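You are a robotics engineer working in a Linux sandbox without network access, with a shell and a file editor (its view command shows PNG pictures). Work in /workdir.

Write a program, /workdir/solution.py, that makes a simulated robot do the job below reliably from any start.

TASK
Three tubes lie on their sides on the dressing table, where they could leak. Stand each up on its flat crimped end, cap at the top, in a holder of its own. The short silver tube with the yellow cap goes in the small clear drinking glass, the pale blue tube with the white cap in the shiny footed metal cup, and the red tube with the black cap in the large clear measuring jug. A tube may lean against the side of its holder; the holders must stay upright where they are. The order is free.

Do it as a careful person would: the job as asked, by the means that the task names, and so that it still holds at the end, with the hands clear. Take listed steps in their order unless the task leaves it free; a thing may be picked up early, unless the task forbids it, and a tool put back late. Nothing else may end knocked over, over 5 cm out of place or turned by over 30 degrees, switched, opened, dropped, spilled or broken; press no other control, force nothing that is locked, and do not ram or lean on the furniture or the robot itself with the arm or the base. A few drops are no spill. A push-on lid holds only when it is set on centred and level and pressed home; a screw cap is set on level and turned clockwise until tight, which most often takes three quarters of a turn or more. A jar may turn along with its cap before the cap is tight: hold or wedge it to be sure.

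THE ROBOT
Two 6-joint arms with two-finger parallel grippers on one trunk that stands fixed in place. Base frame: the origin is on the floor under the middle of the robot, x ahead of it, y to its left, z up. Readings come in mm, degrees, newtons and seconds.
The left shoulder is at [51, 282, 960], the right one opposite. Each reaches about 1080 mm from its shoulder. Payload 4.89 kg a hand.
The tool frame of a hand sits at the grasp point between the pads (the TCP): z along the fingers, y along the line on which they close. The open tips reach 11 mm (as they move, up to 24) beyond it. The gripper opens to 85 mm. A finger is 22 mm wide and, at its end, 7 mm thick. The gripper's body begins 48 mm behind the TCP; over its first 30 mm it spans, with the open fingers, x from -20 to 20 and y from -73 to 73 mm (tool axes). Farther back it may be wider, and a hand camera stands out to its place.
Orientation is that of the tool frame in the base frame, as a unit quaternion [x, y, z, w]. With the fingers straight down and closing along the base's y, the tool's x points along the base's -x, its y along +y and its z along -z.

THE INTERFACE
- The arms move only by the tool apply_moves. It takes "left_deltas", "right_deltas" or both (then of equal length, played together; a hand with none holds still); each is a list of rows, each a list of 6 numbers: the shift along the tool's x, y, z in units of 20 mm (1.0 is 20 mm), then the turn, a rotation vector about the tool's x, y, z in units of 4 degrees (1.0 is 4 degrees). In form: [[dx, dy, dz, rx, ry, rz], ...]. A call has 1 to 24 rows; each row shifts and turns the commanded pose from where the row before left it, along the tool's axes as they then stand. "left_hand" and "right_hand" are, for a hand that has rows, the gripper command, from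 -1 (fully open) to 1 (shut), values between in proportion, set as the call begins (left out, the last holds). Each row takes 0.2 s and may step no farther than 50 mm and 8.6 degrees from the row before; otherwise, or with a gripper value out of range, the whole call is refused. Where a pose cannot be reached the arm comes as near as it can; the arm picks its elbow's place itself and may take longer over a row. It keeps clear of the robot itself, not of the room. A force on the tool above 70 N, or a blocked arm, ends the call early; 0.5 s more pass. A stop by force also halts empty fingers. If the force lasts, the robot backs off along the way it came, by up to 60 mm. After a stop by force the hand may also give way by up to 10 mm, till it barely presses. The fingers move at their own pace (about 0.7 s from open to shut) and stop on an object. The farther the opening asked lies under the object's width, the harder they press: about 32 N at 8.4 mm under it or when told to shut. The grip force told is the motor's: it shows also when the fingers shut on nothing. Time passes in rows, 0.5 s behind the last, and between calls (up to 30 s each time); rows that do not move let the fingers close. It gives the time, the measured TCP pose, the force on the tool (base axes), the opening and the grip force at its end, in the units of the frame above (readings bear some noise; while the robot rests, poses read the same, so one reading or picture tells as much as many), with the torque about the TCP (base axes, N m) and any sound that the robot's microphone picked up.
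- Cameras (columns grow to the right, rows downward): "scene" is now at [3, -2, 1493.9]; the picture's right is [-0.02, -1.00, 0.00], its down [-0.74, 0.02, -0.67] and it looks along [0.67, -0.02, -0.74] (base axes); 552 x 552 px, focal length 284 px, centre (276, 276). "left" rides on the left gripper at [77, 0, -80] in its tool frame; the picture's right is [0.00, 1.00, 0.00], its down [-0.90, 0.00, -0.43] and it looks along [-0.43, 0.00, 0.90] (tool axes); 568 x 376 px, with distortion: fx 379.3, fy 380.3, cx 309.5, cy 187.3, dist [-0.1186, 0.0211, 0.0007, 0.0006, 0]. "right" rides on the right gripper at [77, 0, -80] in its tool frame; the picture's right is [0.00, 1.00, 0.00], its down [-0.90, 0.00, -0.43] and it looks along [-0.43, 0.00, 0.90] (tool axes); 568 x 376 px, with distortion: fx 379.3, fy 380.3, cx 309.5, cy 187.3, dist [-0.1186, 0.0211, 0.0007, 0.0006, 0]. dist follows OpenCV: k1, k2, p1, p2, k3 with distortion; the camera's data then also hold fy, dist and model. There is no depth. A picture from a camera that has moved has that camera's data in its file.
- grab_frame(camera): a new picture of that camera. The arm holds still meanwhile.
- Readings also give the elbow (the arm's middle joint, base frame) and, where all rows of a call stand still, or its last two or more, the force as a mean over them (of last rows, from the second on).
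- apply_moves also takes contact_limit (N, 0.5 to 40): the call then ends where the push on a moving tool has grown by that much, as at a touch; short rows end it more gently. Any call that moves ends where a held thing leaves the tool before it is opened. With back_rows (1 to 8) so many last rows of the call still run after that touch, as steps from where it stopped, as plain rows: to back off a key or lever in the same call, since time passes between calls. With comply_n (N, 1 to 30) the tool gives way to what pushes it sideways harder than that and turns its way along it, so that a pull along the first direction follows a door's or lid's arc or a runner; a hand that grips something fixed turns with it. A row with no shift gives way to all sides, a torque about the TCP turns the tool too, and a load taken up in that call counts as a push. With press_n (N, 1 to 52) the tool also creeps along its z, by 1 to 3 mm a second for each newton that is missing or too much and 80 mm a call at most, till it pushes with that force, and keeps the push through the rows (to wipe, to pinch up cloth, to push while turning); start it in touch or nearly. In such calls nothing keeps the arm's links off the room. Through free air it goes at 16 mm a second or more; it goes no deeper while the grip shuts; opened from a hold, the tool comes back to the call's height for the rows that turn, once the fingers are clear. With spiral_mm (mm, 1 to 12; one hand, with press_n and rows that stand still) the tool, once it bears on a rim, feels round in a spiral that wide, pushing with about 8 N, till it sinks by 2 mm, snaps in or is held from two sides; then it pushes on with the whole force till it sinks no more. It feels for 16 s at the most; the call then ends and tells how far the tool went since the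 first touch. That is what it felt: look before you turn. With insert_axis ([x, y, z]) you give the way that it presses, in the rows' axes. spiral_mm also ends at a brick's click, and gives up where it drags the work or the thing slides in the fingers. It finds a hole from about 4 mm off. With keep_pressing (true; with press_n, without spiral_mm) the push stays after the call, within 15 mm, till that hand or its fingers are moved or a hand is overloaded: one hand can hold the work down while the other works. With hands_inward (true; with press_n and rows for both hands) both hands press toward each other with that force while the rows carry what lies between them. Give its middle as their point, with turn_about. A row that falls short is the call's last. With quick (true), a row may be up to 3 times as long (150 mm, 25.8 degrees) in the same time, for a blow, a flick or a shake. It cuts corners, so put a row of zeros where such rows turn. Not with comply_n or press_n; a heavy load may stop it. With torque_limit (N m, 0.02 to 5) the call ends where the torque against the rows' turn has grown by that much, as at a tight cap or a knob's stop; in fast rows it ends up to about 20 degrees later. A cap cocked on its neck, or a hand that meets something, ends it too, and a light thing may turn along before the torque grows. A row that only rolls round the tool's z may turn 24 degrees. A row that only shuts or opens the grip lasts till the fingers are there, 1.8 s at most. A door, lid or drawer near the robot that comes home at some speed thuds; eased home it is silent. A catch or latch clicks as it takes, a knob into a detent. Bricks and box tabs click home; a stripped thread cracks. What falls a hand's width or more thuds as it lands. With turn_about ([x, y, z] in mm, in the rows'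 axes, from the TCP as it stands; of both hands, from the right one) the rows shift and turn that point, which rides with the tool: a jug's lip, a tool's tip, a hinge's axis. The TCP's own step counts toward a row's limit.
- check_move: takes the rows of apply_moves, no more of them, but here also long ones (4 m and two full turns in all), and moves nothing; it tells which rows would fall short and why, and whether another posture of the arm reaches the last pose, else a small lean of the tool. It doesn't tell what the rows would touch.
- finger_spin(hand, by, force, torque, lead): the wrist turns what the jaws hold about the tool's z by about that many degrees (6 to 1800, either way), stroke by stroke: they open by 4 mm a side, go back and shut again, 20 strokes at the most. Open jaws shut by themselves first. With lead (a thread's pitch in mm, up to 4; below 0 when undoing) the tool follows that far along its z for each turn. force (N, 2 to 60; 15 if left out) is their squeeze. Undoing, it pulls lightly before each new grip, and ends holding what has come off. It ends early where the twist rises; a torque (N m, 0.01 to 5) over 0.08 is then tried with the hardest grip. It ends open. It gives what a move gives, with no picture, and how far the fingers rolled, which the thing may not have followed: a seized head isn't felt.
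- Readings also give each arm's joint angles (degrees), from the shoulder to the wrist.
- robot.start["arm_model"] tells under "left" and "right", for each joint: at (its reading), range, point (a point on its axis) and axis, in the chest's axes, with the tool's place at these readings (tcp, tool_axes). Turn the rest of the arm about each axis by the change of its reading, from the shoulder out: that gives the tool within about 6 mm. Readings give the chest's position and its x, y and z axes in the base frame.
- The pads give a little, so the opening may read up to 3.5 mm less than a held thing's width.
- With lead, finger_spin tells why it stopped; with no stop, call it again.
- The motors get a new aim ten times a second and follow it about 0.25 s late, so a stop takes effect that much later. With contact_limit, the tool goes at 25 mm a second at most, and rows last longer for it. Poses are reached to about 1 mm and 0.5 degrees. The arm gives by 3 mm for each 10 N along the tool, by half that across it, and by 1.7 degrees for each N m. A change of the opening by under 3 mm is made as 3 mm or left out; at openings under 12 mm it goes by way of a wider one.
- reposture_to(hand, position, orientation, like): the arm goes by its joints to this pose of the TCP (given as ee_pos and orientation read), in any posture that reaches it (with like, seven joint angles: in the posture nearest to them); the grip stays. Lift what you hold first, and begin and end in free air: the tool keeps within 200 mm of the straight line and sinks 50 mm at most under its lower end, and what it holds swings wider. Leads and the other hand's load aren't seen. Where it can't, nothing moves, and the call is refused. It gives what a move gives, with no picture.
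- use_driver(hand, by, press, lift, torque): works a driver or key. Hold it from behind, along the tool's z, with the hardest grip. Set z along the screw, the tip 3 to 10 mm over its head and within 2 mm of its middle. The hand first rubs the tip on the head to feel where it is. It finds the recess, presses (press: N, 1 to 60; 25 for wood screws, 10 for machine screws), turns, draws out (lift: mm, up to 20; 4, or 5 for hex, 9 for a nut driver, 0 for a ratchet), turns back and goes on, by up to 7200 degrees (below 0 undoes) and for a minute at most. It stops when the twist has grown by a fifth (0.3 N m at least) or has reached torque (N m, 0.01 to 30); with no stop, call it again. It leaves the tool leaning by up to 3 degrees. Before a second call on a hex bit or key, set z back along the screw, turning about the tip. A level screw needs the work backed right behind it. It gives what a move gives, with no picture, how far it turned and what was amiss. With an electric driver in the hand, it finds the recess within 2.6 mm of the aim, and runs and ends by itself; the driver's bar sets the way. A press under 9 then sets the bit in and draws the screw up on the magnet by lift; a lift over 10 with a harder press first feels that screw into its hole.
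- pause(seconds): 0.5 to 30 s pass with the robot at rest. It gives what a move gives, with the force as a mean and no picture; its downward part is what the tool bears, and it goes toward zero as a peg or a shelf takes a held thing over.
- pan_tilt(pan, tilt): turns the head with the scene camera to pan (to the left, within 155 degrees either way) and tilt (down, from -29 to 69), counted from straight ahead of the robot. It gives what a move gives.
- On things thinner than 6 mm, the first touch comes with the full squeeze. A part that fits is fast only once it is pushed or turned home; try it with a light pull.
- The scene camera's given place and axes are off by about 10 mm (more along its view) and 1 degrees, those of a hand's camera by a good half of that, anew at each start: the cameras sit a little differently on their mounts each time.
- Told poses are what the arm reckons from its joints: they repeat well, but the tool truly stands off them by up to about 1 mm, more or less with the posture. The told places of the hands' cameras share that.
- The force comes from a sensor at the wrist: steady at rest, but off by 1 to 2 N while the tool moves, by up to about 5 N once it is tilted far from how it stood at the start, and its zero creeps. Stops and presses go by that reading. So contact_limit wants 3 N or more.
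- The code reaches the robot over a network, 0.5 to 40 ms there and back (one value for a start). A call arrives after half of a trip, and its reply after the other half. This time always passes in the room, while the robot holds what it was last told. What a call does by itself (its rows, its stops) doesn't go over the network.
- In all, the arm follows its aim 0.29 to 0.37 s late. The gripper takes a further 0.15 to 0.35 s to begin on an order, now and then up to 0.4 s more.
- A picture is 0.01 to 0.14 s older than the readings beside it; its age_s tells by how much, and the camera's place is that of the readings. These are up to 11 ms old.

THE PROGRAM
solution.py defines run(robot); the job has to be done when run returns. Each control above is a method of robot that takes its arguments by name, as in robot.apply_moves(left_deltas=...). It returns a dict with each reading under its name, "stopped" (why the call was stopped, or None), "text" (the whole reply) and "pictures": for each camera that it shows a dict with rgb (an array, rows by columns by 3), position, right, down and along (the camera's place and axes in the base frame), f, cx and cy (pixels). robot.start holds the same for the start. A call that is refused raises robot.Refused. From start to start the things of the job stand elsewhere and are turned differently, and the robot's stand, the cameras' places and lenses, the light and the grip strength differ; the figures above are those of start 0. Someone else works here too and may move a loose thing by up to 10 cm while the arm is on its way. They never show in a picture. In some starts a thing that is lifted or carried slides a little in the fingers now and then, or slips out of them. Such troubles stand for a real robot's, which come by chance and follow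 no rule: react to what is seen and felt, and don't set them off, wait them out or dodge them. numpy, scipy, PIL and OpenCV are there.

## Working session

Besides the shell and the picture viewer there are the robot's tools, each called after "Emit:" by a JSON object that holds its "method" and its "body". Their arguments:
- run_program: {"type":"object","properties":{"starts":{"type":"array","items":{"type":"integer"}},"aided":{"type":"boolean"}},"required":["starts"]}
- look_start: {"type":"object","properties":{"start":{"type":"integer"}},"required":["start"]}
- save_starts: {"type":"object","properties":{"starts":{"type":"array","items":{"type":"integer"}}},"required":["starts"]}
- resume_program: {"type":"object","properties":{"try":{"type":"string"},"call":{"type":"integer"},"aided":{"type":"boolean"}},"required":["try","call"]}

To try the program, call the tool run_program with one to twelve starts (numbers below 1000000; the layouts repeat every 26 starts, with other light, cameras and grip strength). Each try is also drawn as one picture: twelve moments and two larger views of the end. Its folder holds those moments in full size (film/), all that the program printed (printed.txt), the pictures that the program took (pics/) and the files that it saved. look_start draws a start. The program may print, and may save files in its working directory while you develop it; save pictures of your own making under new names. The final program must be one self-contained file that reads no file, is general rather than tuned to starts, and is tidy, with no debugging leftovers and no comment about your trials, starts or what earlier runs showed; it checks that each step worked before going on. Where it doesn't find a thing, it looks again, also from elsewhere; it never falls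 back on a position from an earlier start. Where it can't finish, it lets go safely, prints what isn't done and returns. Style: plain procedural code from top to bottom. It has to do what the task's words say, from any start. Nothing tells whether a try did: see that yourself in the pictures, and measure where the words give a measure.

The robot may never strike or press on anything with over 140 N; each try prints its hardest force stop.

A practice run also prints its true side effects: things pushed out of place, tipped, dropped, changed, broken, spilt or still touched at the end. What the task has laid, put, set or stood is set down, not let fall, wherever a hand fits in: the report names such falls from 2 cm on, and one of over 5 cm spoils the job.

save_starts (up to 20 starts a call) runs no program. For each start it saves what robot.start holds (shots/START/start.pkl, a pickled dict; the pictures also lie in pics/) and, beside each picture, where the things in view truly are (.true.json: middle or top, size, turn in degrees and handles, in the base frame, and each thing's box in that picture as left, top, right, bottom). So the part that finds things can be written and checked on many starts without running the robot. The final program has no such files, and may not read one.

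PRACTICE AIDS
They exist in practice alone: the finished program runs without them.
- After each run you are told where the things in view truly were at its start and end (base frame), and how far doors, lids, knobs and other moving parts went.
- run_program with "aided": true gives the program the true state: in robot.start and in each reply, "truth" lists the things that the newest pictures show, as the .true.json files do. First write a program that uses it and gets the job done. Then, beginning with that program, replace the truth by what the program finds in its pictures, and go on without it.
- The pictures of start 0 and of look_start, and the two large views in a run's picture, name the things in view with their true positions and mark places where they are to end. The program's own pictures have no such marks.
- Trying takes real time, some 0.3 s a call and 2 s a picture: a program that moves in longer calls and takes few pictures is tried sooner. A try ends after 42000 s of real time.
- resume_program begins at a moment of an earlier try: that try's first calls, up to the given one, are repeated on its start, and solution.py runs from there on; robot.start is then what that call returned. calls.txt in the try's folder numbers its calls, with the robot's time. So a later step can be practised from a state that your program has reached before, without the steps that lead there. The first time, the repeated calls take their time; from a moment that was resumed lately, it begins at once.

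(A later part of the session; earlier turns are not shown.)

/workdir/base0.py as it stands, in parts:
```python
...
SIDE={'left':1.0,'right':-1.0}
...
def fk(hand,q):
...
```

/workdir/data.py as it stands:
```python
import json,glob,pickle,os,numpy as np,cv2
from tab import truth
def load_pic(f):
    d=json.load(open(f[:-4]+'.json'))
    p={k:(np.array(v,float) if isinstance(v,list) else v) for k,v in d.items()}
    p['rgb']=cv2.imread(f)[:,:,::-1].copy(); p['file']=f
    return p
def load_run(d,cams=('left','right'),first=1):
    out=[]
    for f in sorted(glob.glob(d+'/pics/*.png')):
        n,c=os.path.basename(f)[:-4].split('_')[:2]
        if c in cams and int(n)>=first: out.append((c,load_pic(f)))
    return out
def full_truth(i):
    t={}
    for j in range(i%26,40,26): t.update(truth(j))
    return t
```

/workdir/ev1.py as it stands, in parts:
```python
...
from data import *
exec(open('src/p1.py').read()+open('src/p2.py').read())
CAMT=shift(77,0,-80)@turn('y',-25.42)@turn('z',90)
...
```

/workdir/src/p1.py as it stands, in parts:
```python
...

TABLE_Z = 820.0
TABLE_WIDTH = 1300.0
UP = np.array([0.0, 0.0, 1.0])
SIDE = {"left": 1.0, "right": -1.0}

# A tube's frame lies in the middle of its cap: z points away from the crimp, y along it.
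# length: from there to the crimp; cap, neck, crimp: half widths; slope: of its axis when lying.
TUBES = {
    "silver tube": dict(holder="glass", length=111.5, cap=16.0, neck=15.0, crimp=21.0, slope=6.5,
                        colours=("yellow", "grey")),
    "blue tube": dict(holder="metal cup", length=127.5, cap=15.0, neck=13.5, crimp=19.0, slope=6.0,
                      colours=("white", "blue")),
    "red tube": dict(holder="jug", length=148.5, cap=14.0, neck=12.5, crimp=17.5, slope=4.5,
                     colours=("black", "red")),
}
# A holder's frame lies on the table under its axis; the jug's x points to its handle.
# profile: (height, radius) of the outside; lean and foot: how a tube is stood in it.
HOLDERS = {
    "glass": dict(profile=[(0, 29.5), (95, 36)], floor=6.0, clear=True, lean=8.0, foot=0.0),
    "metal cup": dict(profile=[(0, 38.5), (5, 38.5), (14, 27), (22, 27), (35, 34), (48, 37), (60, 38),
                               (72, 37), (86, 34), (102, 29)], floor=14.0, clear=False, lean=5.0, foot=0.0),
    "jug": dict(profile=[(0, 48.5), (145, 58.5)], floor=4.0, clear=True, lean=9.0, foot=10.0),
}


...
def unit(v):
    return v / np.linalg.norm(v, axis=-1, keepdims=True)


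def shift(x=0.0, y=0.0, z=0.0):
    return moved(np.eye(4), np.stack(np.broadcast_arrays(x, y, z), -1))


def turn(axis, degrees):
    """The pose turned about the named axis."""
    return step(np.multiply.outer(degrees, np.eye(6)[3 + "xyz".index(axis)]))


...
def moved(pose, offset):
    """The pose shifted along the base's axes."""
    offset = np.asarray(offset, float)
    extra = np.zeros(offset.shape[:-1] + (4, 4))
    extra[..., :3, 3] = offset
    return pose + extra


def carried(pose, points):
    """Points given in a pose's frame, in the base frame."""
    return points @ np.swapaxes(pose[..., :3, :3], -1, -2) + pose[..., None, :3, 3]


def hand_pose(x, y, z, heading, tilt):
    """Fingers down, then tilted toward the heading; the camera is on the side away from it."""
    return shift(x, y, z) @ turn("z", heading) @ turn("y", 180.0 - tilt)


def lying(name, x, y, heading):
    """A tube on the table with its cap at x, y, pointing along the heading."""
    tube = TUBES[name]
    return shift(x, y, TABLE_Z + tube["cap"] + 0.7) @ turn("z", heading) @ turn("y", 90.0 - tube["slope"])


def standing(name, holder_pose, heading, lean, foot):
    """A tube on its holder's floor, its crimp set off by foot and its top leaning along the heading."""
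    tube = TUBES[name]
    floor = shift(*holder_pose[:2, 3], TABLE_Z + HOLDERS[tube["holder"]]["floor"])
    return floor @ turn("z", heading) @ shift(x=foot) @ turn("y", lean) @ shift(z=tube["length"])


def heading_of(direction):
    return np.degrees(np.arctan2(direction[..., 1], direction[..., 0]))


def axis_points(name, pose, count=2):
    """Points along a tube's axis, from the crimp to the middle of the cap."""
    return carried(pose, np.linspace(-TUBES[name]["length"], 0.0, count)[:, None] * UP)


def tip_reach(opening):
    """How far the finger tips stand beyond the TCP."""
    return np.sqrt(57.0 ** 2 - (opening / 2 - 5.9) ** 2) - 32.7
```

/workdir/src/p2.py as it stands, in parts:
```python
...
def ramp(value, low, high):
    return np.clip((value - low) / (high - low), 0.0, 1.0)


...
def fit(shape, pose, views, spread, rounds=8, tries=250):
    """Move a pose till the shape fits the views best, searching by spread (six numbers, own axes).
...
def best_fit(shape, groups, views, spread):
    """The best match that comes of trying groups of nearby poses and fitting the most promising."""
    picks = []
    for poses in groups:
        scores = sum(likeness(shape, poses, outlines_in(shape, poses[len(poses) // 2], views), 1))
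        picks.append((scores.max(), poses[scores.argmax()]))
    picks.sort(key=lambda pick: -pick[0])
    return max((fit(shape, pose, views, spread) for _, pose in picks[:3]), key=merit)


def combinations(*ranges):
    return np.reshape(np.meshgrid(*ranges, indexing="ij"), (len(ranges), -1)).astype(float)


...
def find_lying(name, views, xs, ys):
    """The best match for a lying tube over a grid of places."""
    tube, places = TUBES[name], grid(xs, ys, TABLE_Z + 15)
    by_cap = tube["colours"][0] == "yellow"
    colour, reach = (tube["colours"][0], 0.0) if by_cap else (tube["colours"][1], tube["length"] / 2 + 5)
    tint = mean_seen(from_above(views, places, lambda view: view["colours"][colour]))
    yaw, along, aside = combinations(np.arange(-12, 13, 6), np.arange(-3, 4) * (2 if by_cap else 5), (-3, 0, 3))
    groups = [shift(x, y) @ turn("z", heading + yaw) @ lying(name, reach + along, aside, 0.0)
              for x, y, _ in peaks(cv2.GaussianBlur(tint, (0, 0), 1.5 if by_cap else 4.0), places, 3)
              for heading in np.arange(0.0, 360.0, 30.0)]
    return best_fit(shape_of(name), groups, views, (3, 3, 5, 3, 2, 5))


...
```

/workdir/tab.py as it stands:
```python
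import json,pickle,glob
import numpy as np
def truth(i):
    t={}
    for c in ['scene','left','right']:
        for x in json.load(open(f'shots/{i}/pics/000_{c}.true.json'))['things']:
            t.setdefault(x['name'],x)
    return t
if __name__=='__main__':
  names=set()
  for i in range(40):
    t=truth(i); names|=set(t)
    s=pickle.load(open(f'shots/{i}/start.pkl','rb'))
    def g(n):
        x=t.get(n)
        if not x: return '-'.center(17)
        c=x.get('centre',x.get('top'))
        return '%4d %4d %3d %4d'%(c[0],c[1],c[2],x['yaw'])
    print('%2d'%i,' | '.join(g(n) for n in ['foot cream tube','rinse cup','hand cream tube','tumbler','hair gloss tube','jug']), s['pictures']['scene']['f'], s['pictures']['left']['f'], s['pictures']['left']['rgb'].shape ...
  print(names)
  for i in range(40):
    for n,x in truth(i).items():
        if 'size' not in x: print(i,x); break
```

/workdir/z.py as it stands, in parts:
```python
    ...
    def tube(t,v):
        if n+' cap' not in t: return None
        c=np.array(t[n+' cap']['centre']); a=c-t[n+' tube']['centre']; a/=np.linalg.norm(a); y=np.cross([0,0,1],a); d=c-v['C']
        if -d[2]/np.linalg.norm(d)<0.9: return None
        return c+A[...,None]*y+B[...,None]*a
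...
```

View /workdir/v/a.png

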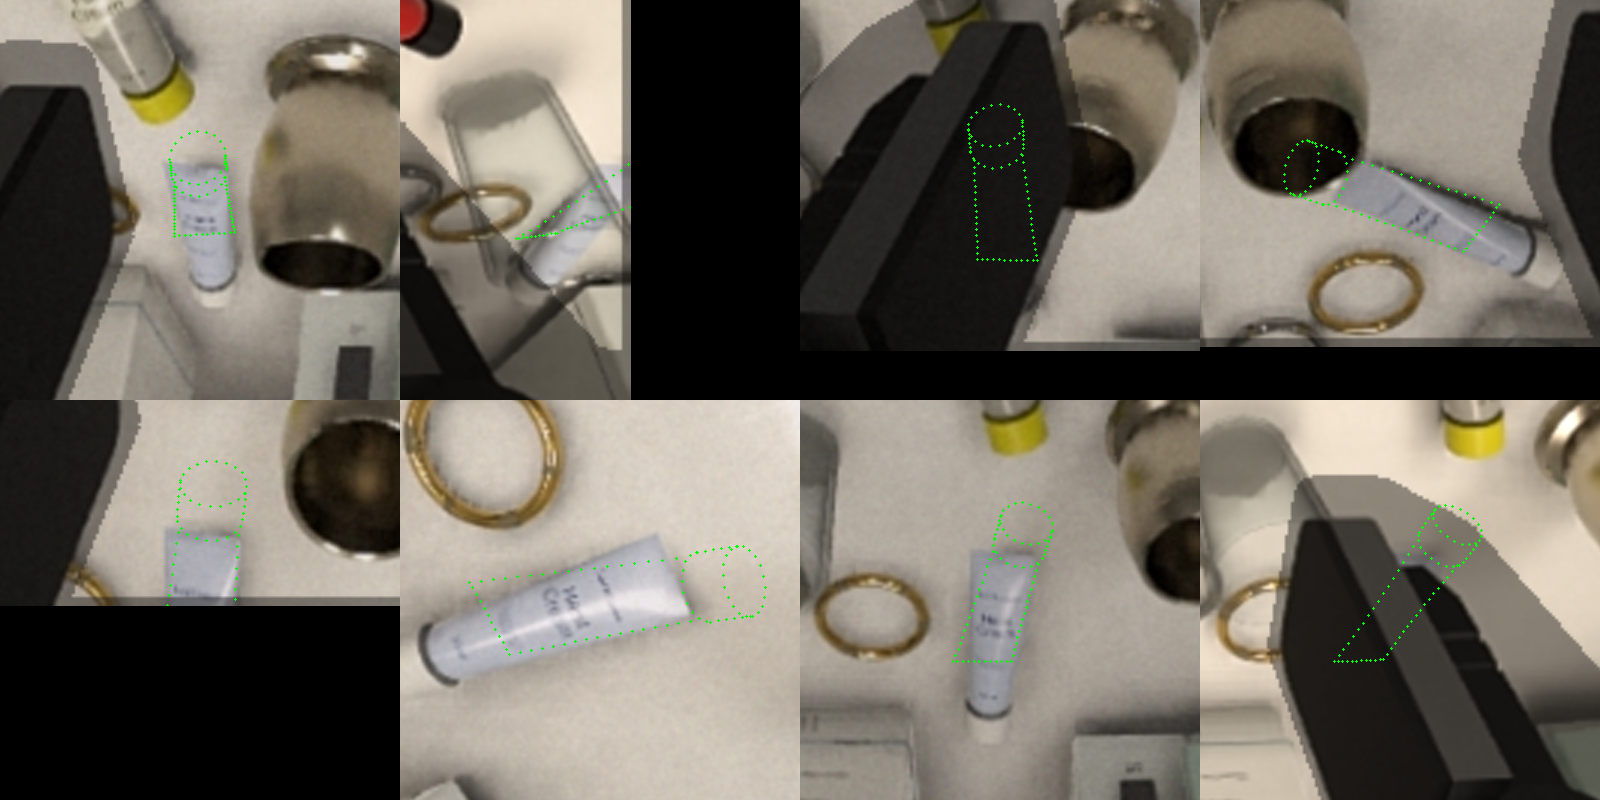

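```bash
cd /workdir; python3 - <<'E'
s=open('src/p2.py').read()
s=s.replace("np.arange(-3, 4) * (2 if by_cap else 5), (-3, 0, 3))","np.arange(-7, 8) * (1 if by_cap else 6), (-4, 0, 4))")
s=s.replace("""    return max((fit(shape, pose, views, spread) for _, pose in picks[:3]), key=merit)
""","""    best = max((fit(shape, pose, views, spread, 6) for _, pose in picks[:5]), key=merit)
    return max(best, fit(shape, best["pose"], views, np.multiply(spread, 0.6)), key=merit)
""")
open('src/p2.py','w').write(s)
E
(python3 ev1.py runs/005_start{0,1,2,3,4,5} > v/e1.txt 2>&1 &  python3 ev1.py runs/005_start{6,7,8,9,10,11} > v/e2.txt 2>&1; wait); cat v/e1.txt v/e2.txt | sed 's/| \[((.*\] / /'
```

```text
0 600.0 36.0 -0.5  0.9 -0.8 h-1 [0.79 0.94] | -1.2 -0.2 -0.4 h-0 [0.61 0.94] | -1.6 -0.4 -2.2 h 1 [0.95 0.94] |  0.3  0.1 [0.87 0.93] | -0.3  0.2 [0.97 0.87] | -0.3  1.3 h -2 [0.78 0.96]  2+12s
1 600.0 30.0  0.7  0.4  0.3 h-1 [0.67 0.96] |  1.3  0.2  0.5 h-0 [0.67 0.98] |  1.3  0.9 -1.8 h-0 [0.77 0.83] |  1.0  0.1 [0.84 0.92] |  1.1  1.9 [0.96 0.90] |  1.2  0.3 h -3 [0.79 0.94]  2+10s
2 598.0 -18.0 -0.6  0.9  0.9 h-0 [0.73 0.97] | -0.0  1.7  1.5 h-0 [0.63 0.91] | -1.0  0.8 -0.7 h 0 [0.96 0.88] | -0.3  1.7 [0.84 0.83] | -0.7  1.8 [0.98 0.84] |  0.7  0.1 h -0 [0.78 0.94]  2+11s
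3 648.0 82.0 -0.1 -1.6 -0.5 h-1 [0.75 0.96] |  0.4 -0.9  0.9 h-0 [0.69 0.97] |  0.1  0.4 -1.4 h-0 [0.97 0.95] | -0.5 -1.0 [0.87 0.90] |  0.1 -0.7 [0.97 0.77] | -1.2 -0.2 h -3 [0.76 0.92]  2+11s
4 698.0 82.0  0.2  1.4  1.8 h 1 [0.68 0.98] |  0.9  0.7  1.6 h-1 [0.64 0.94] |  1.6  0.2 -1.2 h-0 [0.94 0.87] |  1.6  0.1 [0.87 0.74] |  1.9  1.1 [1.04 0.74] | -0.4  1.6 h -5 [0.78 0.94]  2+10s
5 648.0 32.0 -0.4  0.3  1.2 h-0 [0.70 0.96] | -0.2  1.4  0.6 h 0 [0.67 0.98] |  0.1  0.5 -0.6 h-0 [0.94 0.95] |  0.8  0.4 [0.92 0.95] |  0.4  1.1 [0.92 0.84] |  0.2  1.9 h  0 [0.77 0.95]  2+11s
6 698.0 -20.0  0.4 -1.5  1.7 h 1 [0.70 0.95] | -0.2 -1.1  0.9 h-1 [0.59 0.85] | -0.2 -1.1 -0.7 h 0 [0.97 0.93] |  1.0 -0.7 [0.87 0.89] |  0.1 -1.0 [1.03 0.78] | -0.7 -0.4 h  5 [0.81 0.98]  2+12s
7 648.0 78.0 -2.3 -1.6  1.6 h 1 [0.60 0.86] | -2.0 -1.7  1.8 h-1 [0.65 0.97] | -1.8 -1.4 -1.2 h 1 [0.96 0.91] | -0.8 -1.4 [0.93 0.91] | -0.4 -1.2 [0.96 0.84] | -1.6 -0.8 h  5 [0.81 0.94]  2+10s
8 598.0 -20.0 -1.1 -0.0 -0.6 h 1 [0.74 0.97] | -0.2 -0.1 -0.8 h 0 [0.63 0.96] | -0.7 -0.8 -1.8 h 0 [1.00 0.96] | -0.5 -0.4 [0.89 0.96] | -0.7  0.2 [1.01 0.78] |  0.3  0.0 h -3 [0.82 0.97]  2+11s
9 650.0 30.0  1.2 -0.1  1.4 h 0 [0.77 0.94] |  1.9 -0.2 -0.0 h-0 [0.73 0.98] |  0.2 -0.5 -0.6 h 0 [0.92 0.94] |  1.4  0.1 [0.91 0.94] |  0.9 -0.3 [0.97 0.91] |  0.5 -1.3 h -0 [0.78 0.94]  2+11s
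10 648.0 -20.0 -1.2  0.4  0.5 h 0 [0.54 0.98] | -0.8  0.2 -0.2 h 0 [0.64 0.88] |  1.2  0.1 -2.6 h 0 [0.91 0.86] |  0.6  0.9 [0.87 0.96] | -1.2  0.9 [0.91 0.81] |  0.1 -0.4 h -2 [0.77 0.92]  2+11s
11 598.0 -18.0 -0.0 -0.1 -0.0 h 1 [0.72 0.98] | -0.0 -0.8  0.5 h-0 [0.66 0.96] | -0.6 -0.1 -1.8 h 0 [0.96 0.93] | -0.3 -0.4 [0.97 0.90] | -0.1  0.1 [0.99 0.82] |  0.7  0.6 h  6 [0.80 0.86]  2+11s
```

```bash
cd /workdir; python3 - <<'E'
import pickle,numpy as np
exec(open('base0.py').read())
S=[pickle.load(open(f'shots/{i}/start.pkl','rb')) for i in range(40)]
print(S[0].keys())
print({tuple(np.round(s['chest position'])) for s in S})
e=[];P=[]
for s in S:
    for h in SIDE:
        p,R,_=fk(h,np.delete(np.array(s[h+'_joint angles'],float),2)); e.append(np.linalg.norm(p-s[h+'_ee_pos'])); P.append(np.abs(s[h+'_ee_pos']))
print(max(e),np.min(P,0),np.max(P,0), {tuple(s['left_orientation']) for s in S})
E
cat runs/006_start3/log.txt | cut -c1-260 | head -60
```

```text
dict_keys(['stopped', 'text', 'clock', 'left_ee_pos', 'left_orientation', 'left_force', 'left_moment', 'left_width', 'left_grip_force', 'left_joint angles', 'left_elbow', 'right_ee_pos', 'right_orientation', 'right_force', 'right_moment', 'right_width', 'right_grip_force', 'right_joint angles', 'right_elbow', 'chest position', 'chest axes', 'head pan, tilt', 'pictures', 'arm_model'])
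{(np.float64(-0.0), np.float64(-0.0), np.float64(960.0))}
1.0105617903367023 [ 463.9   61.8 1045.2] [ 669.1  439.4 1153.3] {(-0.002, 1.0, 0.0, -0.002), (0.0, 1.0, 0.0, -0.001), (0.001, 1.0, 0.0, 0.0), (0.0, 1.0, 0.0, 0.0), (0.001, 1.0, 0.001, -0.001), (0.0, 1.0, 0.001, -0.001), (0.0, 1.0, 0.0, 0.001), (0.001, 1.0, -0.001, 0.001), (-0.001, 1.0, 0.001, 0.0)}
left [ -3.  37. 113. 191.  84. 173.]
pre 8.5 [695.2, 302.0, 914.4] F [-1.6, -0.5, 1.5] M [0.07, -0.06, 0.05] w 55.2 0.2 None
at 13.0 [754.5, 296.1, 848.9] F [-1.7, -0.2, 1.4] M [0.02, -0.09, 0.02] w 55.2 0.0 None
shut 14.6 [754.5, 296.1, 848.9] F [-1.8, 0.0, 1.5] M [0.03, -0.09, 0.01] w 31.6 38.1 None
lift 16.9 [754.8, 296.8, 1118.6] F [-1.4, 0.2, 0.4] M [0.01, -0.03, 0.0] w 31.6 37.4 None
40.53127373454337 [ 20.  46.  49. 128.  85.  -8.]
back 24.3 [773.3, 10.9, 1068.2] F [-1.1, -0.1, -0.4] M [0.03, -0.14, 0.03] w 31.6 37.5 None
top 25.8 [859.3, -39.2, 1066.9] F [-0.9, -0.2, -0.1] M [0.06, -0.09, 0.03] w 31.6 38.1 None
mid 29.5 [859.8, -38.7, 998.2] F [-0.9, 0.0, 0.0] M [0.02, -0.09, 0.03] w 31.6 37.3 None
down 34.1 [860.2, -38.5, 947.6] F [-0.8, -0.2, 2.1] M [0.06, -0.06, 0.03] w 31.6 38.0 stopped in row 20 (left hand): the force on the tool changed by as much as was asked; the commanded pose now lies on the row's line, as far along as the tool got
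open 35.6 [860.2, -38.5, 947.5] F [-0.7, -0.3, 0.7] M [0.07, -0.07, 0.03] w 45.0 0.1 None
out 37.7 [831.8, -22.0, 997.5] F [-0.3, -0.4, 0.4] M [0.07, -0.06, 0.01] w 45.0 0.0 None
left [-30.  53.  59.  83.  58.  45.]
pre 47.7 [754.5, 481.4, 1100.6] F [0.6, -0.4, -1.2] M [-0.01, 0.06, -0.04] w 55.5 0.0 stopped in row 3 (left hand): the arm was blocked (forearm on something outside); the commanded pose is now the measured one
at 51.6 [762.7, 472.7, 1056.7] F [-0.1, 0.0, -1.3] M [-0.07, -0.02, 0.01] w 55.5 0.1 stopped in row 7 (left hand): the arm was blocked; the commanded pose is now the measured one
shut 53.3 [762.5, 472.7, 1057.0] F [0.0, -0.1, -1.2] M [-0.05, -0.02, -0.01] w 0.0 31.0 None
lift 54.3 [765.9, 476.8, 1064.1] F [0.0, -0.4, -1.9] M [-0.07, -0.01, -0.02] w 0.0 31.2 stopped in row 3 (left hand): the arm was blocked; the commanded pose is now the measured one
51.31443153819505 [-23.   6. 117. 169.  80.  -9.]
back 58.0 [593.0, 486.9, 1071.0] F [-1.6, 0.4, 1.8] M [-0.04, 0.01, -0.08] w 0.0 30.2 None
top 59.5 [692.6, 503.1, 1071.9] F [-2.2, 0.3, 1.3] M [-0.06, -0.11, -0.09] w 0.0 30.2 None
mid 63.2 [691.9, 503.8, 1001.0] F [-1.9, 0.3, 1.8] M [-0.05, -0.01, -0.08] w 0.0 30.8 None
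down 68.2 [692.0, 503.9, 943.2] F [-1.8, -0.3, 1.8] M [0.01, -0.02, -0.02] w 0.0 30.4 None
open 69.9 [692.0, 503.9, 943.2] F [-2.1, -0.3, 1.9] M [0.02, -0.05, -0.01] w 44.3 0.1 None
out 72.2 [649.0, 496.2, 984.2] F [-2.1, -0.1, 1.4] M [-0.01, -0.06, -0.08] w 44.3 0.1 None
right [  1.  40.  90. 129.  48.  88.]
pre 81.2 [725.9, -175.9, 938.1] F [1.1, -0.4, 3.0] M [-0.23, 0.1, 0.12] w 55.2 0.0 stopped in row 5 (right hand): the force on the tool passed its limit at 70 N (the readings are from after the stop); the commanded pose is now the measured one
at 82.4 [725.9, -174.7, 937.3] F [0.2, -0.8, 2.3] M [-0.15, 0.06, 0.02] w 55.2 0.0 stopped in row 2 (right hand): the force on the tool changed by as much as was asked; the commanded pose now lies on the row's line, as far along as the tool got
shut 84.1 [725.7, -174.8, 937.4] F [1.0, 0.6, 3.5] M [-0.29, 0.11, 0.07] w 0.0 28.5 None
lift 86.0 [723.5, -118.0, 1116.9] F [1.1, -0.5, 0.0] M [0.09, 0.08, 0.08] w 0.0 28.8 None
43.87357658505021 [ -5.   6.  85. 124.  82. -12.]
back 90.8 [623.3, -321.6, 1226.9] F [0.0, 0.8, -1.6] M [-0.06, -0.1, -0.08] w 0.0 28.2 None
top 92.3 [722.3, -303.2, 1227.4] F [-0.3, 0.4, -2.0] M [-0.03, -0.19, -0.05] w 0.0 28.0 None
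mid 97.8 [721.9, -304.0, 1113.0] F [-0.3, 0.4, -1.1] M [-0.03, -0.12, -0.05] w 0.0 28.6 None
down 102.7 [721.4, -304.2, 1054.5] F [0.1, 0.6, -1.0] M [-0.04, -0.07, -0.05] w 0.0 28.6 None
open 104.5 [721.4, -304.2, 1054.6] F [0.0, 0.6, -1.0] M [-0.04, -0.07, -0.06] w 44.3 0.0 None
out 106.8 [688.7, -309.9, 1104.3] F [0.1, 0.8, -1.9] M [-0.05, -0.13, -0.09] w 44.3 0.0 None
```

```bash
cd /workdir; cat > src/p3.py <<'E'


# ---------------------------------------------------------------- the arms and the room

def arm_at(hand, angles):
    """The tool's pose at these joint angles, and the places of the elbow and the three wrist joints."""
    side, a = SIDE[hand], np.moveaxis(angles, -1, 0)
    elbow = shift(*SHOULDER * (1, side, 1)) @ turn("z", -side * a[0]) @ turn("y", a[1]) @ shift(z=UPPER_ARM)
    first = elbow @ turn("y", a[2]) @ shift(z=FOREARM)
    second = first @ turn("y", 90 - a[3]) @ shift(y=-side * WRIST_ASIDE)
    third = second @ shift(z=WRIST_LINK) @ turn("z", side * (a[4] - 90)) @ turn("y", 90.0)
    tool = third @ turn("z", -side * a[5]) @ shift(z=HAND_LENGTH)
    return tool, np.stack([joint[..., :3, 3] for joint in (elbow, first, second, third)], -2)


def angles_for(hand, tool):
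    """The joint angles for a tool pose, elbow up; out of reach, the elbow comes out straight."""
    side, x, z = SIDE[hand], tool[..., :3, 0], tool[..., :3, 2]
    wrist = tool[..., :3, 3] - HAND_LENGTH * z - SHOULDER * (1, side, 1)
    offset = np.arcsin(np.minimum(WRIST_ASIDE / np.linalg.norm(wrist[..., :2], axis=-1), 1.0))
    swing = np.arctan2(wrist[..., 1], wrist[..., 0]) + side * offset
    ahead = np.stack([np.cos(swing), np.sin(swing), 0 * swing], -1)
    aside = np.cross(UP, ahead)
    link = unit(np.cross(z, aside))
    out, up = dot(wrist - WRIST_LINK * link, ahead), dot(wrist - WRIST_LINK * link, UP)
    bend = np.arccos(np.clip((out ** 2 + up ** 2 - UPPER_ARM ** 2 - FOREARM ** 2) / (2 * UPPER_ARM * FOREARM), -1, 1))
    lift = np.arctan2(out, up) - np.arctan2(FOREARM * np.sin(bend), UPPER_ARM + FOREARM * np.cos(bend))
    pitch = lift + bend + np.pi / 2 - np.arctan2(dot(link, ahead), dot(link, UP))
    roll = np.arctan2(dot(x, np.cross(link, z)), -dot(x, link))
    return np.degrees(np.stack([-side * swing, lift, bend, pitch, np.arccos(-side * dot(z, aside)), -side * roll], -1))


def slack(angles):
    """How far the joint nearest to an end of its range is from there."""
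    return np.minimum(angles - JOINT_RANGES[:, 0], JOINT_RANGES[:, 1] - angles).min(-1)


def balls_at(hand, angles, opening, held=None):
    """Centres and radii of balls that cover hand, camera, wrist, forearm and a held tube."""
    gap, tip = opening / 2, tip_reach(opening)
    finger = np.array([(11, gap + 4, tip, 0), (5, gap + 6, tip - 7, 7), (4, gap + 6, tip - 19, 9), (4, gap + 9, tip - 32, 11),
                       (4, gap + 18, tip - 46, 15), (5, gap / 2 + 35, -48, 16), (5, 53, -77, 18)])
    balls = [finger * (face, side, 1, 1) for face in (1, -1) for side in (1, -1)]
    balls += [(0, 0, -75, 30), (-42, 0, -102, 26), (50, 0, -115, 22), (81, 0, -99, 32)]
    balls += [(0, 0, z, 42) for z in range(-115, -240, -30)]
    if held:
        balls.append(np.c_[axis_points(held["name"], held["in_hand"], 8), np.full(8, TUBES[held["name"]]["crimp"])])
    balls = np.vstack(balls)
    tool, joints = arm_at(hand, angles)
    on_arm = np.array([(1 - share, share, 0, 0) for share in np.linspace(0, 1, 7)] + [(0, 0.5, 0.5, 0), (0, 0, 1, 0), (0, 0, 0, 1)])
    centres = np.concatenate([carried(tool, balls[:, :3]), on_arm @ joints], -2)
    return centres, np.r_[balls[:, 3], np.full(len(on_arm), 65.0)]


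def block(start, end, radius, top=np.inf, bottom=-np.inf, ring=0.0):
    """An upright block round a line on the table, its heights from the top; with ring, a hollow one."""
    return np.asarray(start[:2], float), np.asarray(end[:2], float), radius, top, bottom, ring


def blocks_around(world, hand, but):
    """The walls, the appliances at the back, the other arm at rest and the things of the job but one."""
    front, middle, far = world["front"], world["middle"], 3000.0
    blocks = [block((front + BACK + far, -far), (front + BACK + far, far), far),
              block((front + TALL_FROM + far, -far), (front + TALL_FROM + far, far), far, 300.0, 170.0),
              block(SHOULDER * (1, -SIDE[hand], 1), rest_pose(other(hand))[:3, 3], 150.0)]
    blocks += [block((-far, y), (far, y), far) for y in (middle + WALLS[0] + far, middle + WALLS[1] - far)]
    for name, pose in world["things"].items():
        if name in HOLDERS:
            place, (heights, radii) = pose[:3, 3], np.transpose(HOLDERS[name]["profile"])
            blocks += [block(place, place, radii.max(), heights[-1] - 25), block(place, place, 1.5, heights[-1], ring=radii[-1] - 1.5)]
        elif name != but:
            ends = axis_points(name, pose)
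            blocks.append(block(*ends, TUBES[name]["crimp"], ends[:, 2].max() - TABLE_Z + TUBES[name]["cap"]))
        if name == "jug":
            blocks += [block(*carried(pose, np.array([(60, 0, 0), (91, 0, 0)])), 13.0, 132.0),
                       block(*carried(pose, np.array([(-62, -8, 0), (-62, 8, 0)])), 10.0, 146.0, 110.0)]
    return blocks


def apart(level, upright):
    """The distance from a block, given how far outside it one is on the level and upright."""
    return np.hypot(np.maximum(level, 0), np.maximum(upright, 0)) + np.minimum(np.maximum(level, upright), 0)


def from_clutter(world, kind, points):
    """How far points are, on the level, from the low or the tall odds and ends on the table."""
    cells = (points[..., :2] - (world["front"], world["middle"] - TABLE_WIDTH / 2)) / CELL
    i, j = np.moveaxis(np.clip(cells.round(), 0, np.subtract(world[kind].shape, 1)).astype(int), -1, 0)
    return world[kind][i, j]


def from_obstacles(world, hand, but, points):
    """How far points are from whatever stands on or round the table."""
    height = points[..., 2] - TABLE_Z
    nearest = apart(from_clutter(world, "tall", points), height - TALL)
    for start, end, radius, top, bottom, ring in blocks_around(world, hand, but):
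        line, offset = end - start, points[..., :2] - start
        offset = offset - np.clip(offset @ line / (line @ line + 1e-9), 0, 1)[..., None] * line
        level = abs(np.hypot(offset[..., 0], offset[..., 1]) - ring) - radius
        nearest = np.minimum(nearest, apart(level, np.maximum(height - top, bottom - height)))
    return nearest


def room_at(world, hand, angles):
    """How much room the arm has, as it is now, at these joint angles, keeping above the low odds and ends."""
    held = held_by(world, hand)
    centres, radii = balls_at(hand, angles, world["readings"][hand + "_width"], held)
    gaps = np.minimum(from_obstacles(world, hand, held and held["name"], centres), centres[..., 2] - TABLE_Z - LOW)
    return np.where(slack(angles) > -4, (gaps - radii).min(-1), -np.inf)


def held_by(world, hand):
    return world["held"] if world["held"] and world["held"]["hand"] == hand else None


def other(hand):
    return "right" if hand == "left" else "left"


def rest_pose(hand):
    return hand_pose(420.0, SIDE[hand] * 420.0, 1200.0, 0.0, 0.0)


# ---------------------------------------------------------------- planning

def route(world, hand, start, goal):
    """Joint angles at the corners of a short and clear way between two tool poses, or None."""
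    back, pull, inward, rise = combinations((0, 60), (0, 100, 220), (0, 120), (0, 60, 130, 220))
    stops = []
    for end in (start, goal):
        poses = moved(end @ shift(z=-back), np.c_[-pull, -SIDE[hand] * inward, rise])
        angles = angles_for(hand, poses)
        room = room_at(world, hand, np.linspace(angles[0], angles, 12))
        clear = (room[-1] > MARGIN) & (room.min(0) > min(room[0, 0] - 1.5, MARGIN))
        lengths = np.linalg.norm(angles - angles[0], axis=1)
        if held_by(world, hand):
            lengths += np.maximum(world["front"] + 60 - poses[:, 0, 3], 0.0)
        stops.append([(angles[0], angles[i], lengths[i]) for i in np.flatnonzero(clear)])
    ways = sorted(itertools.product(*stops), key=lambda way: way[0][2] + way[1][2] + np.linalg.norm(way[0][1] - way[1][1]))
    for (first, second, _), (last, third, _) in ways[:600]:
        if room_at(world, hand, np.linspace(second, third, 50)).min() > MARGIN:
            return np.array([first, second, third, last])
    return None


def effort(world, hand, name, tools, opening, rise):
    """The cost of working on a tube at these tool poses, with ways up and back; infinite where it can't be done."""
    line = [moved(tools, up * UP) for up in np.linspace(0.0, rise, 5)] + [tools @ shift(z=-back) for back in (25.0, 60.0, READY)]
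    angles = angles_for(hand, np.array(line))
    centres, radii = balls_at(hand, angles, opening)
    room = (from_obstacles(world, hand, name, centres) - radii).min((0, -1))
    height = centres[..., 2] - radii - TABLE_Z
    clutter = np.where(height < LOW, from_clutter(world, "low", centres) - radii, np.inf).min((0, -1))
    spare = slack(angles).min(0)
    cost = 40 * ramp(room, 30.0, TIGHT) ** 2 + 30 * ramp(clutter, 6.0, -10.0) + 10 * ramp(spare, 20.0, 0.0)
    return np.where((room > TIGHT) & (spare > 0) & (height.min((0, -1)) > 0), cost, np.inf)


def grasp_at(name, pose, below, yaw, tilt):
    """The tool pose that takes a lying tube so far below the middle of its cap, as deep as the table allows."""
    point = pose[..., :3, 3] - np.asarray(below)[..., None] * pose[..., :3, 2]
    slant = np.radians(tilt)
    depth = np.minimum((point[..., 2] - TABLE_Z - 3.5 - 11 * abs(np.sin(slant))) / np.cos(slant), 10.0)
    tool = hand_pose(*np.moveaxis(point, -1, 0), heading_of(pose[..., :3, 2]) + yaw, tilt)
    return tool @ shift(z=depth - tip_reach(2 * TUBES[name]["cap"]))


def in_hand_after(name, pose, below, yaw, tilt):
    """The tube's pose in the tool frame once the fingers have shut and turned it square."""
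    return np.linalg.inv(grasp_at(name, pose, below, 180 * np.round(yaw / 180), tilt)) @ pose


def opening_for(name, by_cap):
    return 2 * TUBES[name]["cap" if by_cap else "crimp"] + 16


def grasp_costs(world, hand, name, pose, grips, by_cap):
    """The cost of each grip (below, yaw, tilt), higher where the fingers have failed before."""
    tools = grasp_at(name, pose, *grips)
    cost = effort(world, hand, name, tools, opening_for(name, by_cap), LIFT)
    for place in world["failed"]:
        cost = cost + 40 * (np.linalg.norm(tools[..., :3, 3] - place, axis=-1) < 15)
    return cost + abs((grips[1] + 90) % 180 - 90)


def stand_costs(world, hand, name, in_hand):
    """Poses for a tube in its holder, and the cost of each for a tube held so."""
    holder = TUBES[name]["holder"]
    lean, foot, floor = (HOLDERS[holder][key] for key in ("lean", "foot", "floor"))
    targets = standing(name, world["things"][holder], np.arange(0.0, 360.0, 10.0), lean, foot)
    rise = HOLDERS[holder]["profile"][-1][0] - floor + HOVER
    return targets, effort(world, hand, name, targets @ np.linalg.inv(in_hand), opening_for(name, True), rise)


def cap_costs(world, hand, name, poses):
    """Grips on the cap, and for each of a stack of lying poses their cost up to standing the tube."""
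    tilts = np.arange(-54.0, -14.0, 6.0)
    in_hand = in_hand_after(name, poses[0], 3.0, 0.0, tilts)
    ahead = stand_costs(world, hand, name, in_hand[:, None])[1].min(1) + 0.5 * abs(tilts + 42)
    grips = combinations((3.0,), (0.0, -8.0, 8.0), tilts)
    return grips, grasp_costs(world, hand, name, poses[:, None], grips, True) + np.tile(ahead, 3)


def free_spots(world, hand, name, count):
    """The roomiest poses for a tube on the table, rather with the cap toward the robot."""
    x, y, heading = combinations(world["front"] + np.arange(60, 320, 40), world["middle"] + np.arange(-520, 521, 40), np.arange(0, 360, 30))
    spots = lying(name, x, y, heading)
    points = carried(spots, np.linspace(-TUBES[name]["length"], 40.0, 9)[:, None] * UP)
    room = np.minimum(from_obstacles(world, hand, name, points) - 20, from_clutter(world, "low", points)).min(1)
    fits = (room > 30) & (points[..., 0].min(1) > world["front"] + 15)
    worth = np.minimum(room, 70) - 0.15 * abs(heading - 180) - 0.05 * abs(y)
    return spots[fits][np.argsort(-worth[fits])[:count]]


def lay_costs(world, hand, name, in_hand, spots):
    return effort(world, hand, name, moved(spots @ np.linalg.inv(in_hand), 4 * UP), opening_for(name, False), LIFT)


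def plan_by_cap(world, hand, name):
    """The cheapest way to take a tube by its cap and stand it."""
    grips, costs = cap_costs(world, hand, name, world["things"][name][None])
    return dict(cost=costs.min(), hand=hand, name=name, grip=grips[:, costs.argmin()], spot=None)


def plan_by_body(world, hand, name):
    """The cheapest way to take a tube by its body and lay it where it can be taken by its cap."""
    pose, spots = world["things"][name], free_spots(world, hand, name, 60)
    grips = combinations(np.arange(3.0, TUBES[name]["length"] - 25, 17.0), np.add.outer((0, 180), (-16, -8, 0, 8, 16)).ravel(), np.arange(-45.0, 16.0, 15.0))
    costs = grasp_costs(world, hand, name, pose, grips, False) + 0.3 * abs(grips[0] - 40) + 0.2 * abs(grips[2])
    best = np.argsort(costs)[:20]
    if len(spots) == 0 or np.isinf(costs.min()):
        return dict(cost=np.inf)
    ahead = np.min([cap_costs(world, taker, name, spots)[1].min(1) for taker in SIDE], 0)
    total = costs[best, None] + lay_costs(world, hand, name, in_hand_after(name, pose, *grips[:, best])[:, None], spots) + ahead
    grip, spot = np.unravel_index(total.argmin(), total.shape)
    return dict(cost=total.min() + DETOUR, hand=hand, name=name, grip=grips[:, best[grip]], spot=spots[spot])


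def best_plan(world, names):
    """The cheapest next step for one of these tubes, or None."""
    plans = [plan_by_cap(world, hand, name) for name in names for hand in SIDE]
    if min(plan["cost"] for plan in plans) > DETOUR:
        plans += [plan_by_body(world, hand, name) for name in names for hand in SIDE]
    plan = min(plans, key=lambda plan: plan["cost"])
    return plan if np.isfinite(plan["cost"]) else None


def viewpoints(world, hand, point, near):
    """Clear tool poses from which the camera sees a point, past a held tube, nearest to a pose first."""
    heading, tilt, aside = combinations(np.arange(0, 360, 15), (-15, 0, 15, 30), (-105, 105) if held_by(world, hand) else (0,))
    poses = hand_pose(*point, heading, tilt) @ shift(10.0, aside, -250.0)
    angles = angles_for(hand, poses)
    clear = (room_at(world, hand, angles) > MARGIN + 10) & (slack(angles) > 0)
    return poses[clear][np.argsort(np.linalg.norm(angles[clear] - angles_for(hand, near), axis=1))]
E
python3 - <<'E'
s=open('/workdir/src/p1.py').read()
s=s.replace('''TABLE_Z = 820.0
TABLE_WIDTH = 1300.0
UP = np.array([0.0, 0.0, 1.0])
SIDE = {"left": 1.0, "right": -1.0}
''','''UP = np.array([0.0, 0.0, 1.0])
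SIDE = {"left": 1.0, "right": -1.0}

# The left arm; the right one is its mirror image. The joint ranges are the parts that are used.
SHOULDER = np.array([60.0, 420.0, 960.0])
UPPER_ARM, FOREARM, WRIST_ASIDE, WRIST_LINK, HAND_LENGTH = 425.0, 392.0, 134.0, 100.0, 242.0
JOINT_RANGES = np.array([(-100, 100), (-45, 105), (15, 155), (-55, 262), (30, 150), (-170, 170)])

# The dressing table, measured from its front edge and its middle.
TABLE_Z, TABLE_WIDTH, TABLE_DEPTH = 820.0, 1300.0, 560.0
WALLS = (665.0, -760.0)     # left and right of the middle
BACK = 445.0                # appliances stand behind this line
TALL_FROM = 385.0           # odds and ends may be tall behind this line and are low before it
LOW, TALL = 40.0, 240.0     # their heights
CELL = 4.0                  # the grid on which things are looked for

MARGIN, TIGHT = 20.0, 6.0   # room kept on the way and at work
READY = 110.0               # how far back along its fingers a hand waits before a tube
LIFT = 75.0                 # how far a tube is lifted straight up
HOVER = 30.0                # how far over the rim the crimp waits
DETOUR = 50.0               # the cost of laying a tube down once more
''')
s=s.replace('''def shift(x=0.0''','''def dot(a, b):
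    return (a * b).sum(-1)


def shift(x=0.0''')
open('/workdir/src/p1.py','w').write(s)
E
cat > ev2.py <<'E'
import sys,time,pickle,os
from data import *
exec(open('src/p1.py').read()+open('src/p2.py').read()+open('src/p3.py').read())
TN={'silver tube':'foot cream','blue tube':'hand cream','red tube':'hair gloss','glass':'rinse cup','metal cup':'tumbler','jug':'jug'}
if __name__=='__main__':
  for i in range(26):
    t=full_truth(i); print(i,sorted(k for k in t if any(w in k for w in ('cream','gloss','cup','glass','tumbler','jug','table'))), [t[k].get('centre',t[k].get('top')) for k in t if 'table' in k])
E
python3 ev2.py | cut -c1-230 | head -30; python3 - <<'E'
import sys; sys.path.insert(0,'/workdir')
import os; os.chdir('/workdir')
from ev2 import *
import base0
rng=np.random.default_rng(0)
q=rng.uniform(JOINT_RANGES[:,0],JOINT_RANGES[:,1],(2000,6)); q[:,1]=rng.uniform(0,60,2000); q[:,2]=rng.uniform(20,110,2000); q[:,3]=q[:,1]+q[:,2]+rng.uniform(-70,70,2000)
for h in SIDE:
    T,J=arm_at(h,q); p,R,j=base0.fk(h,q); print(abs(T[:,:3,3]-p).max(),abs(T[:,:3,:3]-R).max(),abs(J[:,2]-j[2]).max(),np.percentile(abs(angles_for(h,T)-q).max(1),[50,99,100]))
print(full_truth(6)['hair gloss tube'],full_truth(6)['jug'])
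E
```

```text
0 ['foot cream cap', 'foot cream tube', 'hair gloss cap', 'hair gloss tube', 'hand cream tube', 'jug', 'measuring jug', 'rinse cup', 'toothbrush tumbler', 'tumbler'] []
1 ['foot cream cap', 'foot cream tube', 'hair gloss cap', 'hair gloss tube', 'hand cream cap', 'hand cream tube', 'jug', 'measuring jug', 'rinse cup', 'rinsing glass', 'toothbrush tumbler', 'tumbler'] []
2 ['foot cream cap', 'foot cream tube', 'hair gloss cap', 'hair gloss tube', 'hand cream tube', 'jug', 'measuring jug', 'rinse cup', 'rinsing glass', 'toothbrush tumbler', 'tumbler'] []
3 ['foot cream cap', 'foot cream tube', 'hair gloss cap', 'hair gloss tube', 'hand cream cap', 'hand cream tube', 'jug', 'measuring jug', 'rinse cup', 'rinsing glass', 'toothbrush tumbler', 'tumbler'] []
4 ['foot cream cap', 'foot cream tube', 'hair gloss cap', 'hair gloss tube', 'hand cream cap', 'hand cream tube', 'jug', 'rinse cup', 'rinsing glass', 'toothbrush tumbler', 'tumbler'] []
5 ['foot cream cap', 'foot cream tube', 'hair gloss cap', 'hair gloss tube', 'hand cream cap', 'hand cream tube', 'jug', 'measuring jug', 'rinse cup', 'rinsing glass', 'toothbrush tumbler', 'tumbler'] []
6 ['foot cream cap', 'foot cream tube', 'hair gloss cap', 'hair gloss tube', 'hand cream tube', 'jug', 'measuring jug', 'rinse cup', 'toothbrush tumbler', 'tumbler'] []
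7 ['foot cream tube', 'hair gloss tube', 'hand cream cap', 'hand cream tube', 'jug', 'measuring jug', 'rinse cup', 'rinsing glass', 'toothbrush tumbler', 'tumbler'] []
8 ['foot cream cap', 'foot cream tube', 'hair gloss cap', 'hair gloss tube', 'hand cream cap', 'hand cream tube', 'jug', 'measuring jug', 'rinse cup', 'rinsing glass', 'toothbrush tumbler', 'tumbler'] []
9 ['foot cream cap', 'foot cream tube', 'hair gloss cap', 'hair gloss tube', 'hand cream cap', 'hand cream tube', 'jug', 'measuring jug', 'rinse cup', 'rinsing glass', 'toothbrush tumbler', 'tumbler'] []
10 ['foot cream cap', 'foot cream tube', 'hair gloss cap', 'hair gloss tube', 'hand cream cap', 'hand cream tube', 'jug', 'measuring jug', 'rinse cup', 'rinsing glass', 'toothbrush tumbler', 'tumbler'] []
11 ['foot cream cap', 'foot cream tube', 'hair gloss cap', 'hair gloss tube', 'hand cream cap', 'hand cream tube', 'jug', 'measuring jug', 'rinse cup', 'rinsing glass', 'toothbrush tumbler', 'top right table drawer', 'tumbler'] [[
12 ['foot cream tube', 'hair gloss cap', 'hair gloss tube', 'hand cream cap', 'hand cream tube', 'jug', 'rinse cup', 'tumbler'] []
13 ['foot cream cap', 'foot cream tube', 'hair gloss cap', 'hair gloss tube', 'hand cream cap', 'hand cream tube', 'jug', 'measuring jug', 'rinse cup', 'rinsing glass', 'tumbler'] []
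14 ['foot cream cap', 'foot cream tube', 'hair gloss cap', 'hair gloss tube', 'hand cream cap', 'hand cream tube', 'jug', 'measuring jug', 'rinse cup', 'rinsing glass', 'toothbrush tumbler', 'tumbler'] []
15 ['foot cream tube', 'hair gloss cap', 'hair gloss tube', 'hand cream cap', 'hand cream tube', 'jug', 'rinse cup', 'rinsing glass', 'tumbler'] []
16 ['foot cream cap', 'foot cream tube', 'hair gloss tube', 'hand cream cap', 'hand cream tube', 'jug', 'rinse cup', 'toothbrush tumbler', 'tumbler'] []
17 ['foot cream tube', 'hair gloss tube', 'hand cream tube', 'jug', 'rinse cup', 'rinsing glass', 'toothbrush tumbler', 'tumbler'] []
18 ['foot cream tube', 'hair gloss cap', 'hair gloss tube', 'hand cream cap', 'hand cream tube', 'jug', 'measuring jug', 'rinse cup', 'rinsing glass', 'toothbrush tumbler', 'top left table drawer', 'tumbler'] [[860.0, 460.0, 692.0
19 ['foot cream cap', 'foot cream tube', 'hair gloss cap', 'hair gloss tube', 'hand cream cap', 'hand cream tube', 'jug', 'measuring jug', 'rinse cup', 'rinsing glass', 'toothbrush tumbler', 'tumbler'] []
20 ['foot cream cap', 'foot cream tube', 'hair gloss cap', 'hair gloss tube', 'hand cream tube', 'jug', 'measuring jug', 'rinse cup', 'rinsing glass', 'toothbrush tumbler', 'tumbler'] []
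21 ['foot cream cap', 'foot cream tube', 'hair gloss cap', 'hair gloss tube', 'hand cream cap', 'hand cream tube', 'jug', 'measuring jug', 'rinse cup', 'rinsing glass', 'toothbrush tumbler', 'tumbler'] []
22 ['foot cream tube', 'hair gloss cap', 'hair gloss tube', 'hand cream tube', 'jug', 'measuring jug', 'rinse cup', 'rinsing glass', 'tumbler'] []
23 ['foot cream cap', 'foot cream tube', 'hair gloss tube', 'hand cream tube', 'jug', 'rinse cup', 'rinsing glass', 'toothbrush tumbler', 'tumbler'] []
24 ['foot cream cap', 'foot cream tube', 'hair gloss cap', 'hair gloss tube', 'hand cream cap', 'hand cream tube', 'jug', 'measuring jug', 'rinse cup', 'rinsing glass', 'toothbrush tumbler', 'tumbler'] []
25 ['foot cream tube', 'hair gloss cap', 'hair gloss tube', 'hand cream cap', 'hand cream tube', 'jug', 'measuring jug', 'rinse cup', 'rinsing glass', 'toothbrush tumbler', 'tumbler'] []
7.958078640513122e-13 8.881784197001252e-16 4.547473508864641e-13 [3.55271368e-14 1.77635684e-13 3.65929509e-13]
7.958078640513122e-13 8.881784197001252e-16 4.547473508864641e-13 [3.55271368e-14 1.77635684e-13 3.65929509e-13]
{'name': 'hair gloss tube', 'centre': [809.0, -121.0, 829.0], 'size': [36.0, 25.0, 152.0], 'yaw': 153.0, 'tilt': 86, 'foot_top_z': [810.0, 847.0], 'box': [269, 305, 300, 319]} {'name': 'jug', 'top': [783.0, -453.0, 824.0], 'size': [72.0, 72.0], 'yaw': 17.0}
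```

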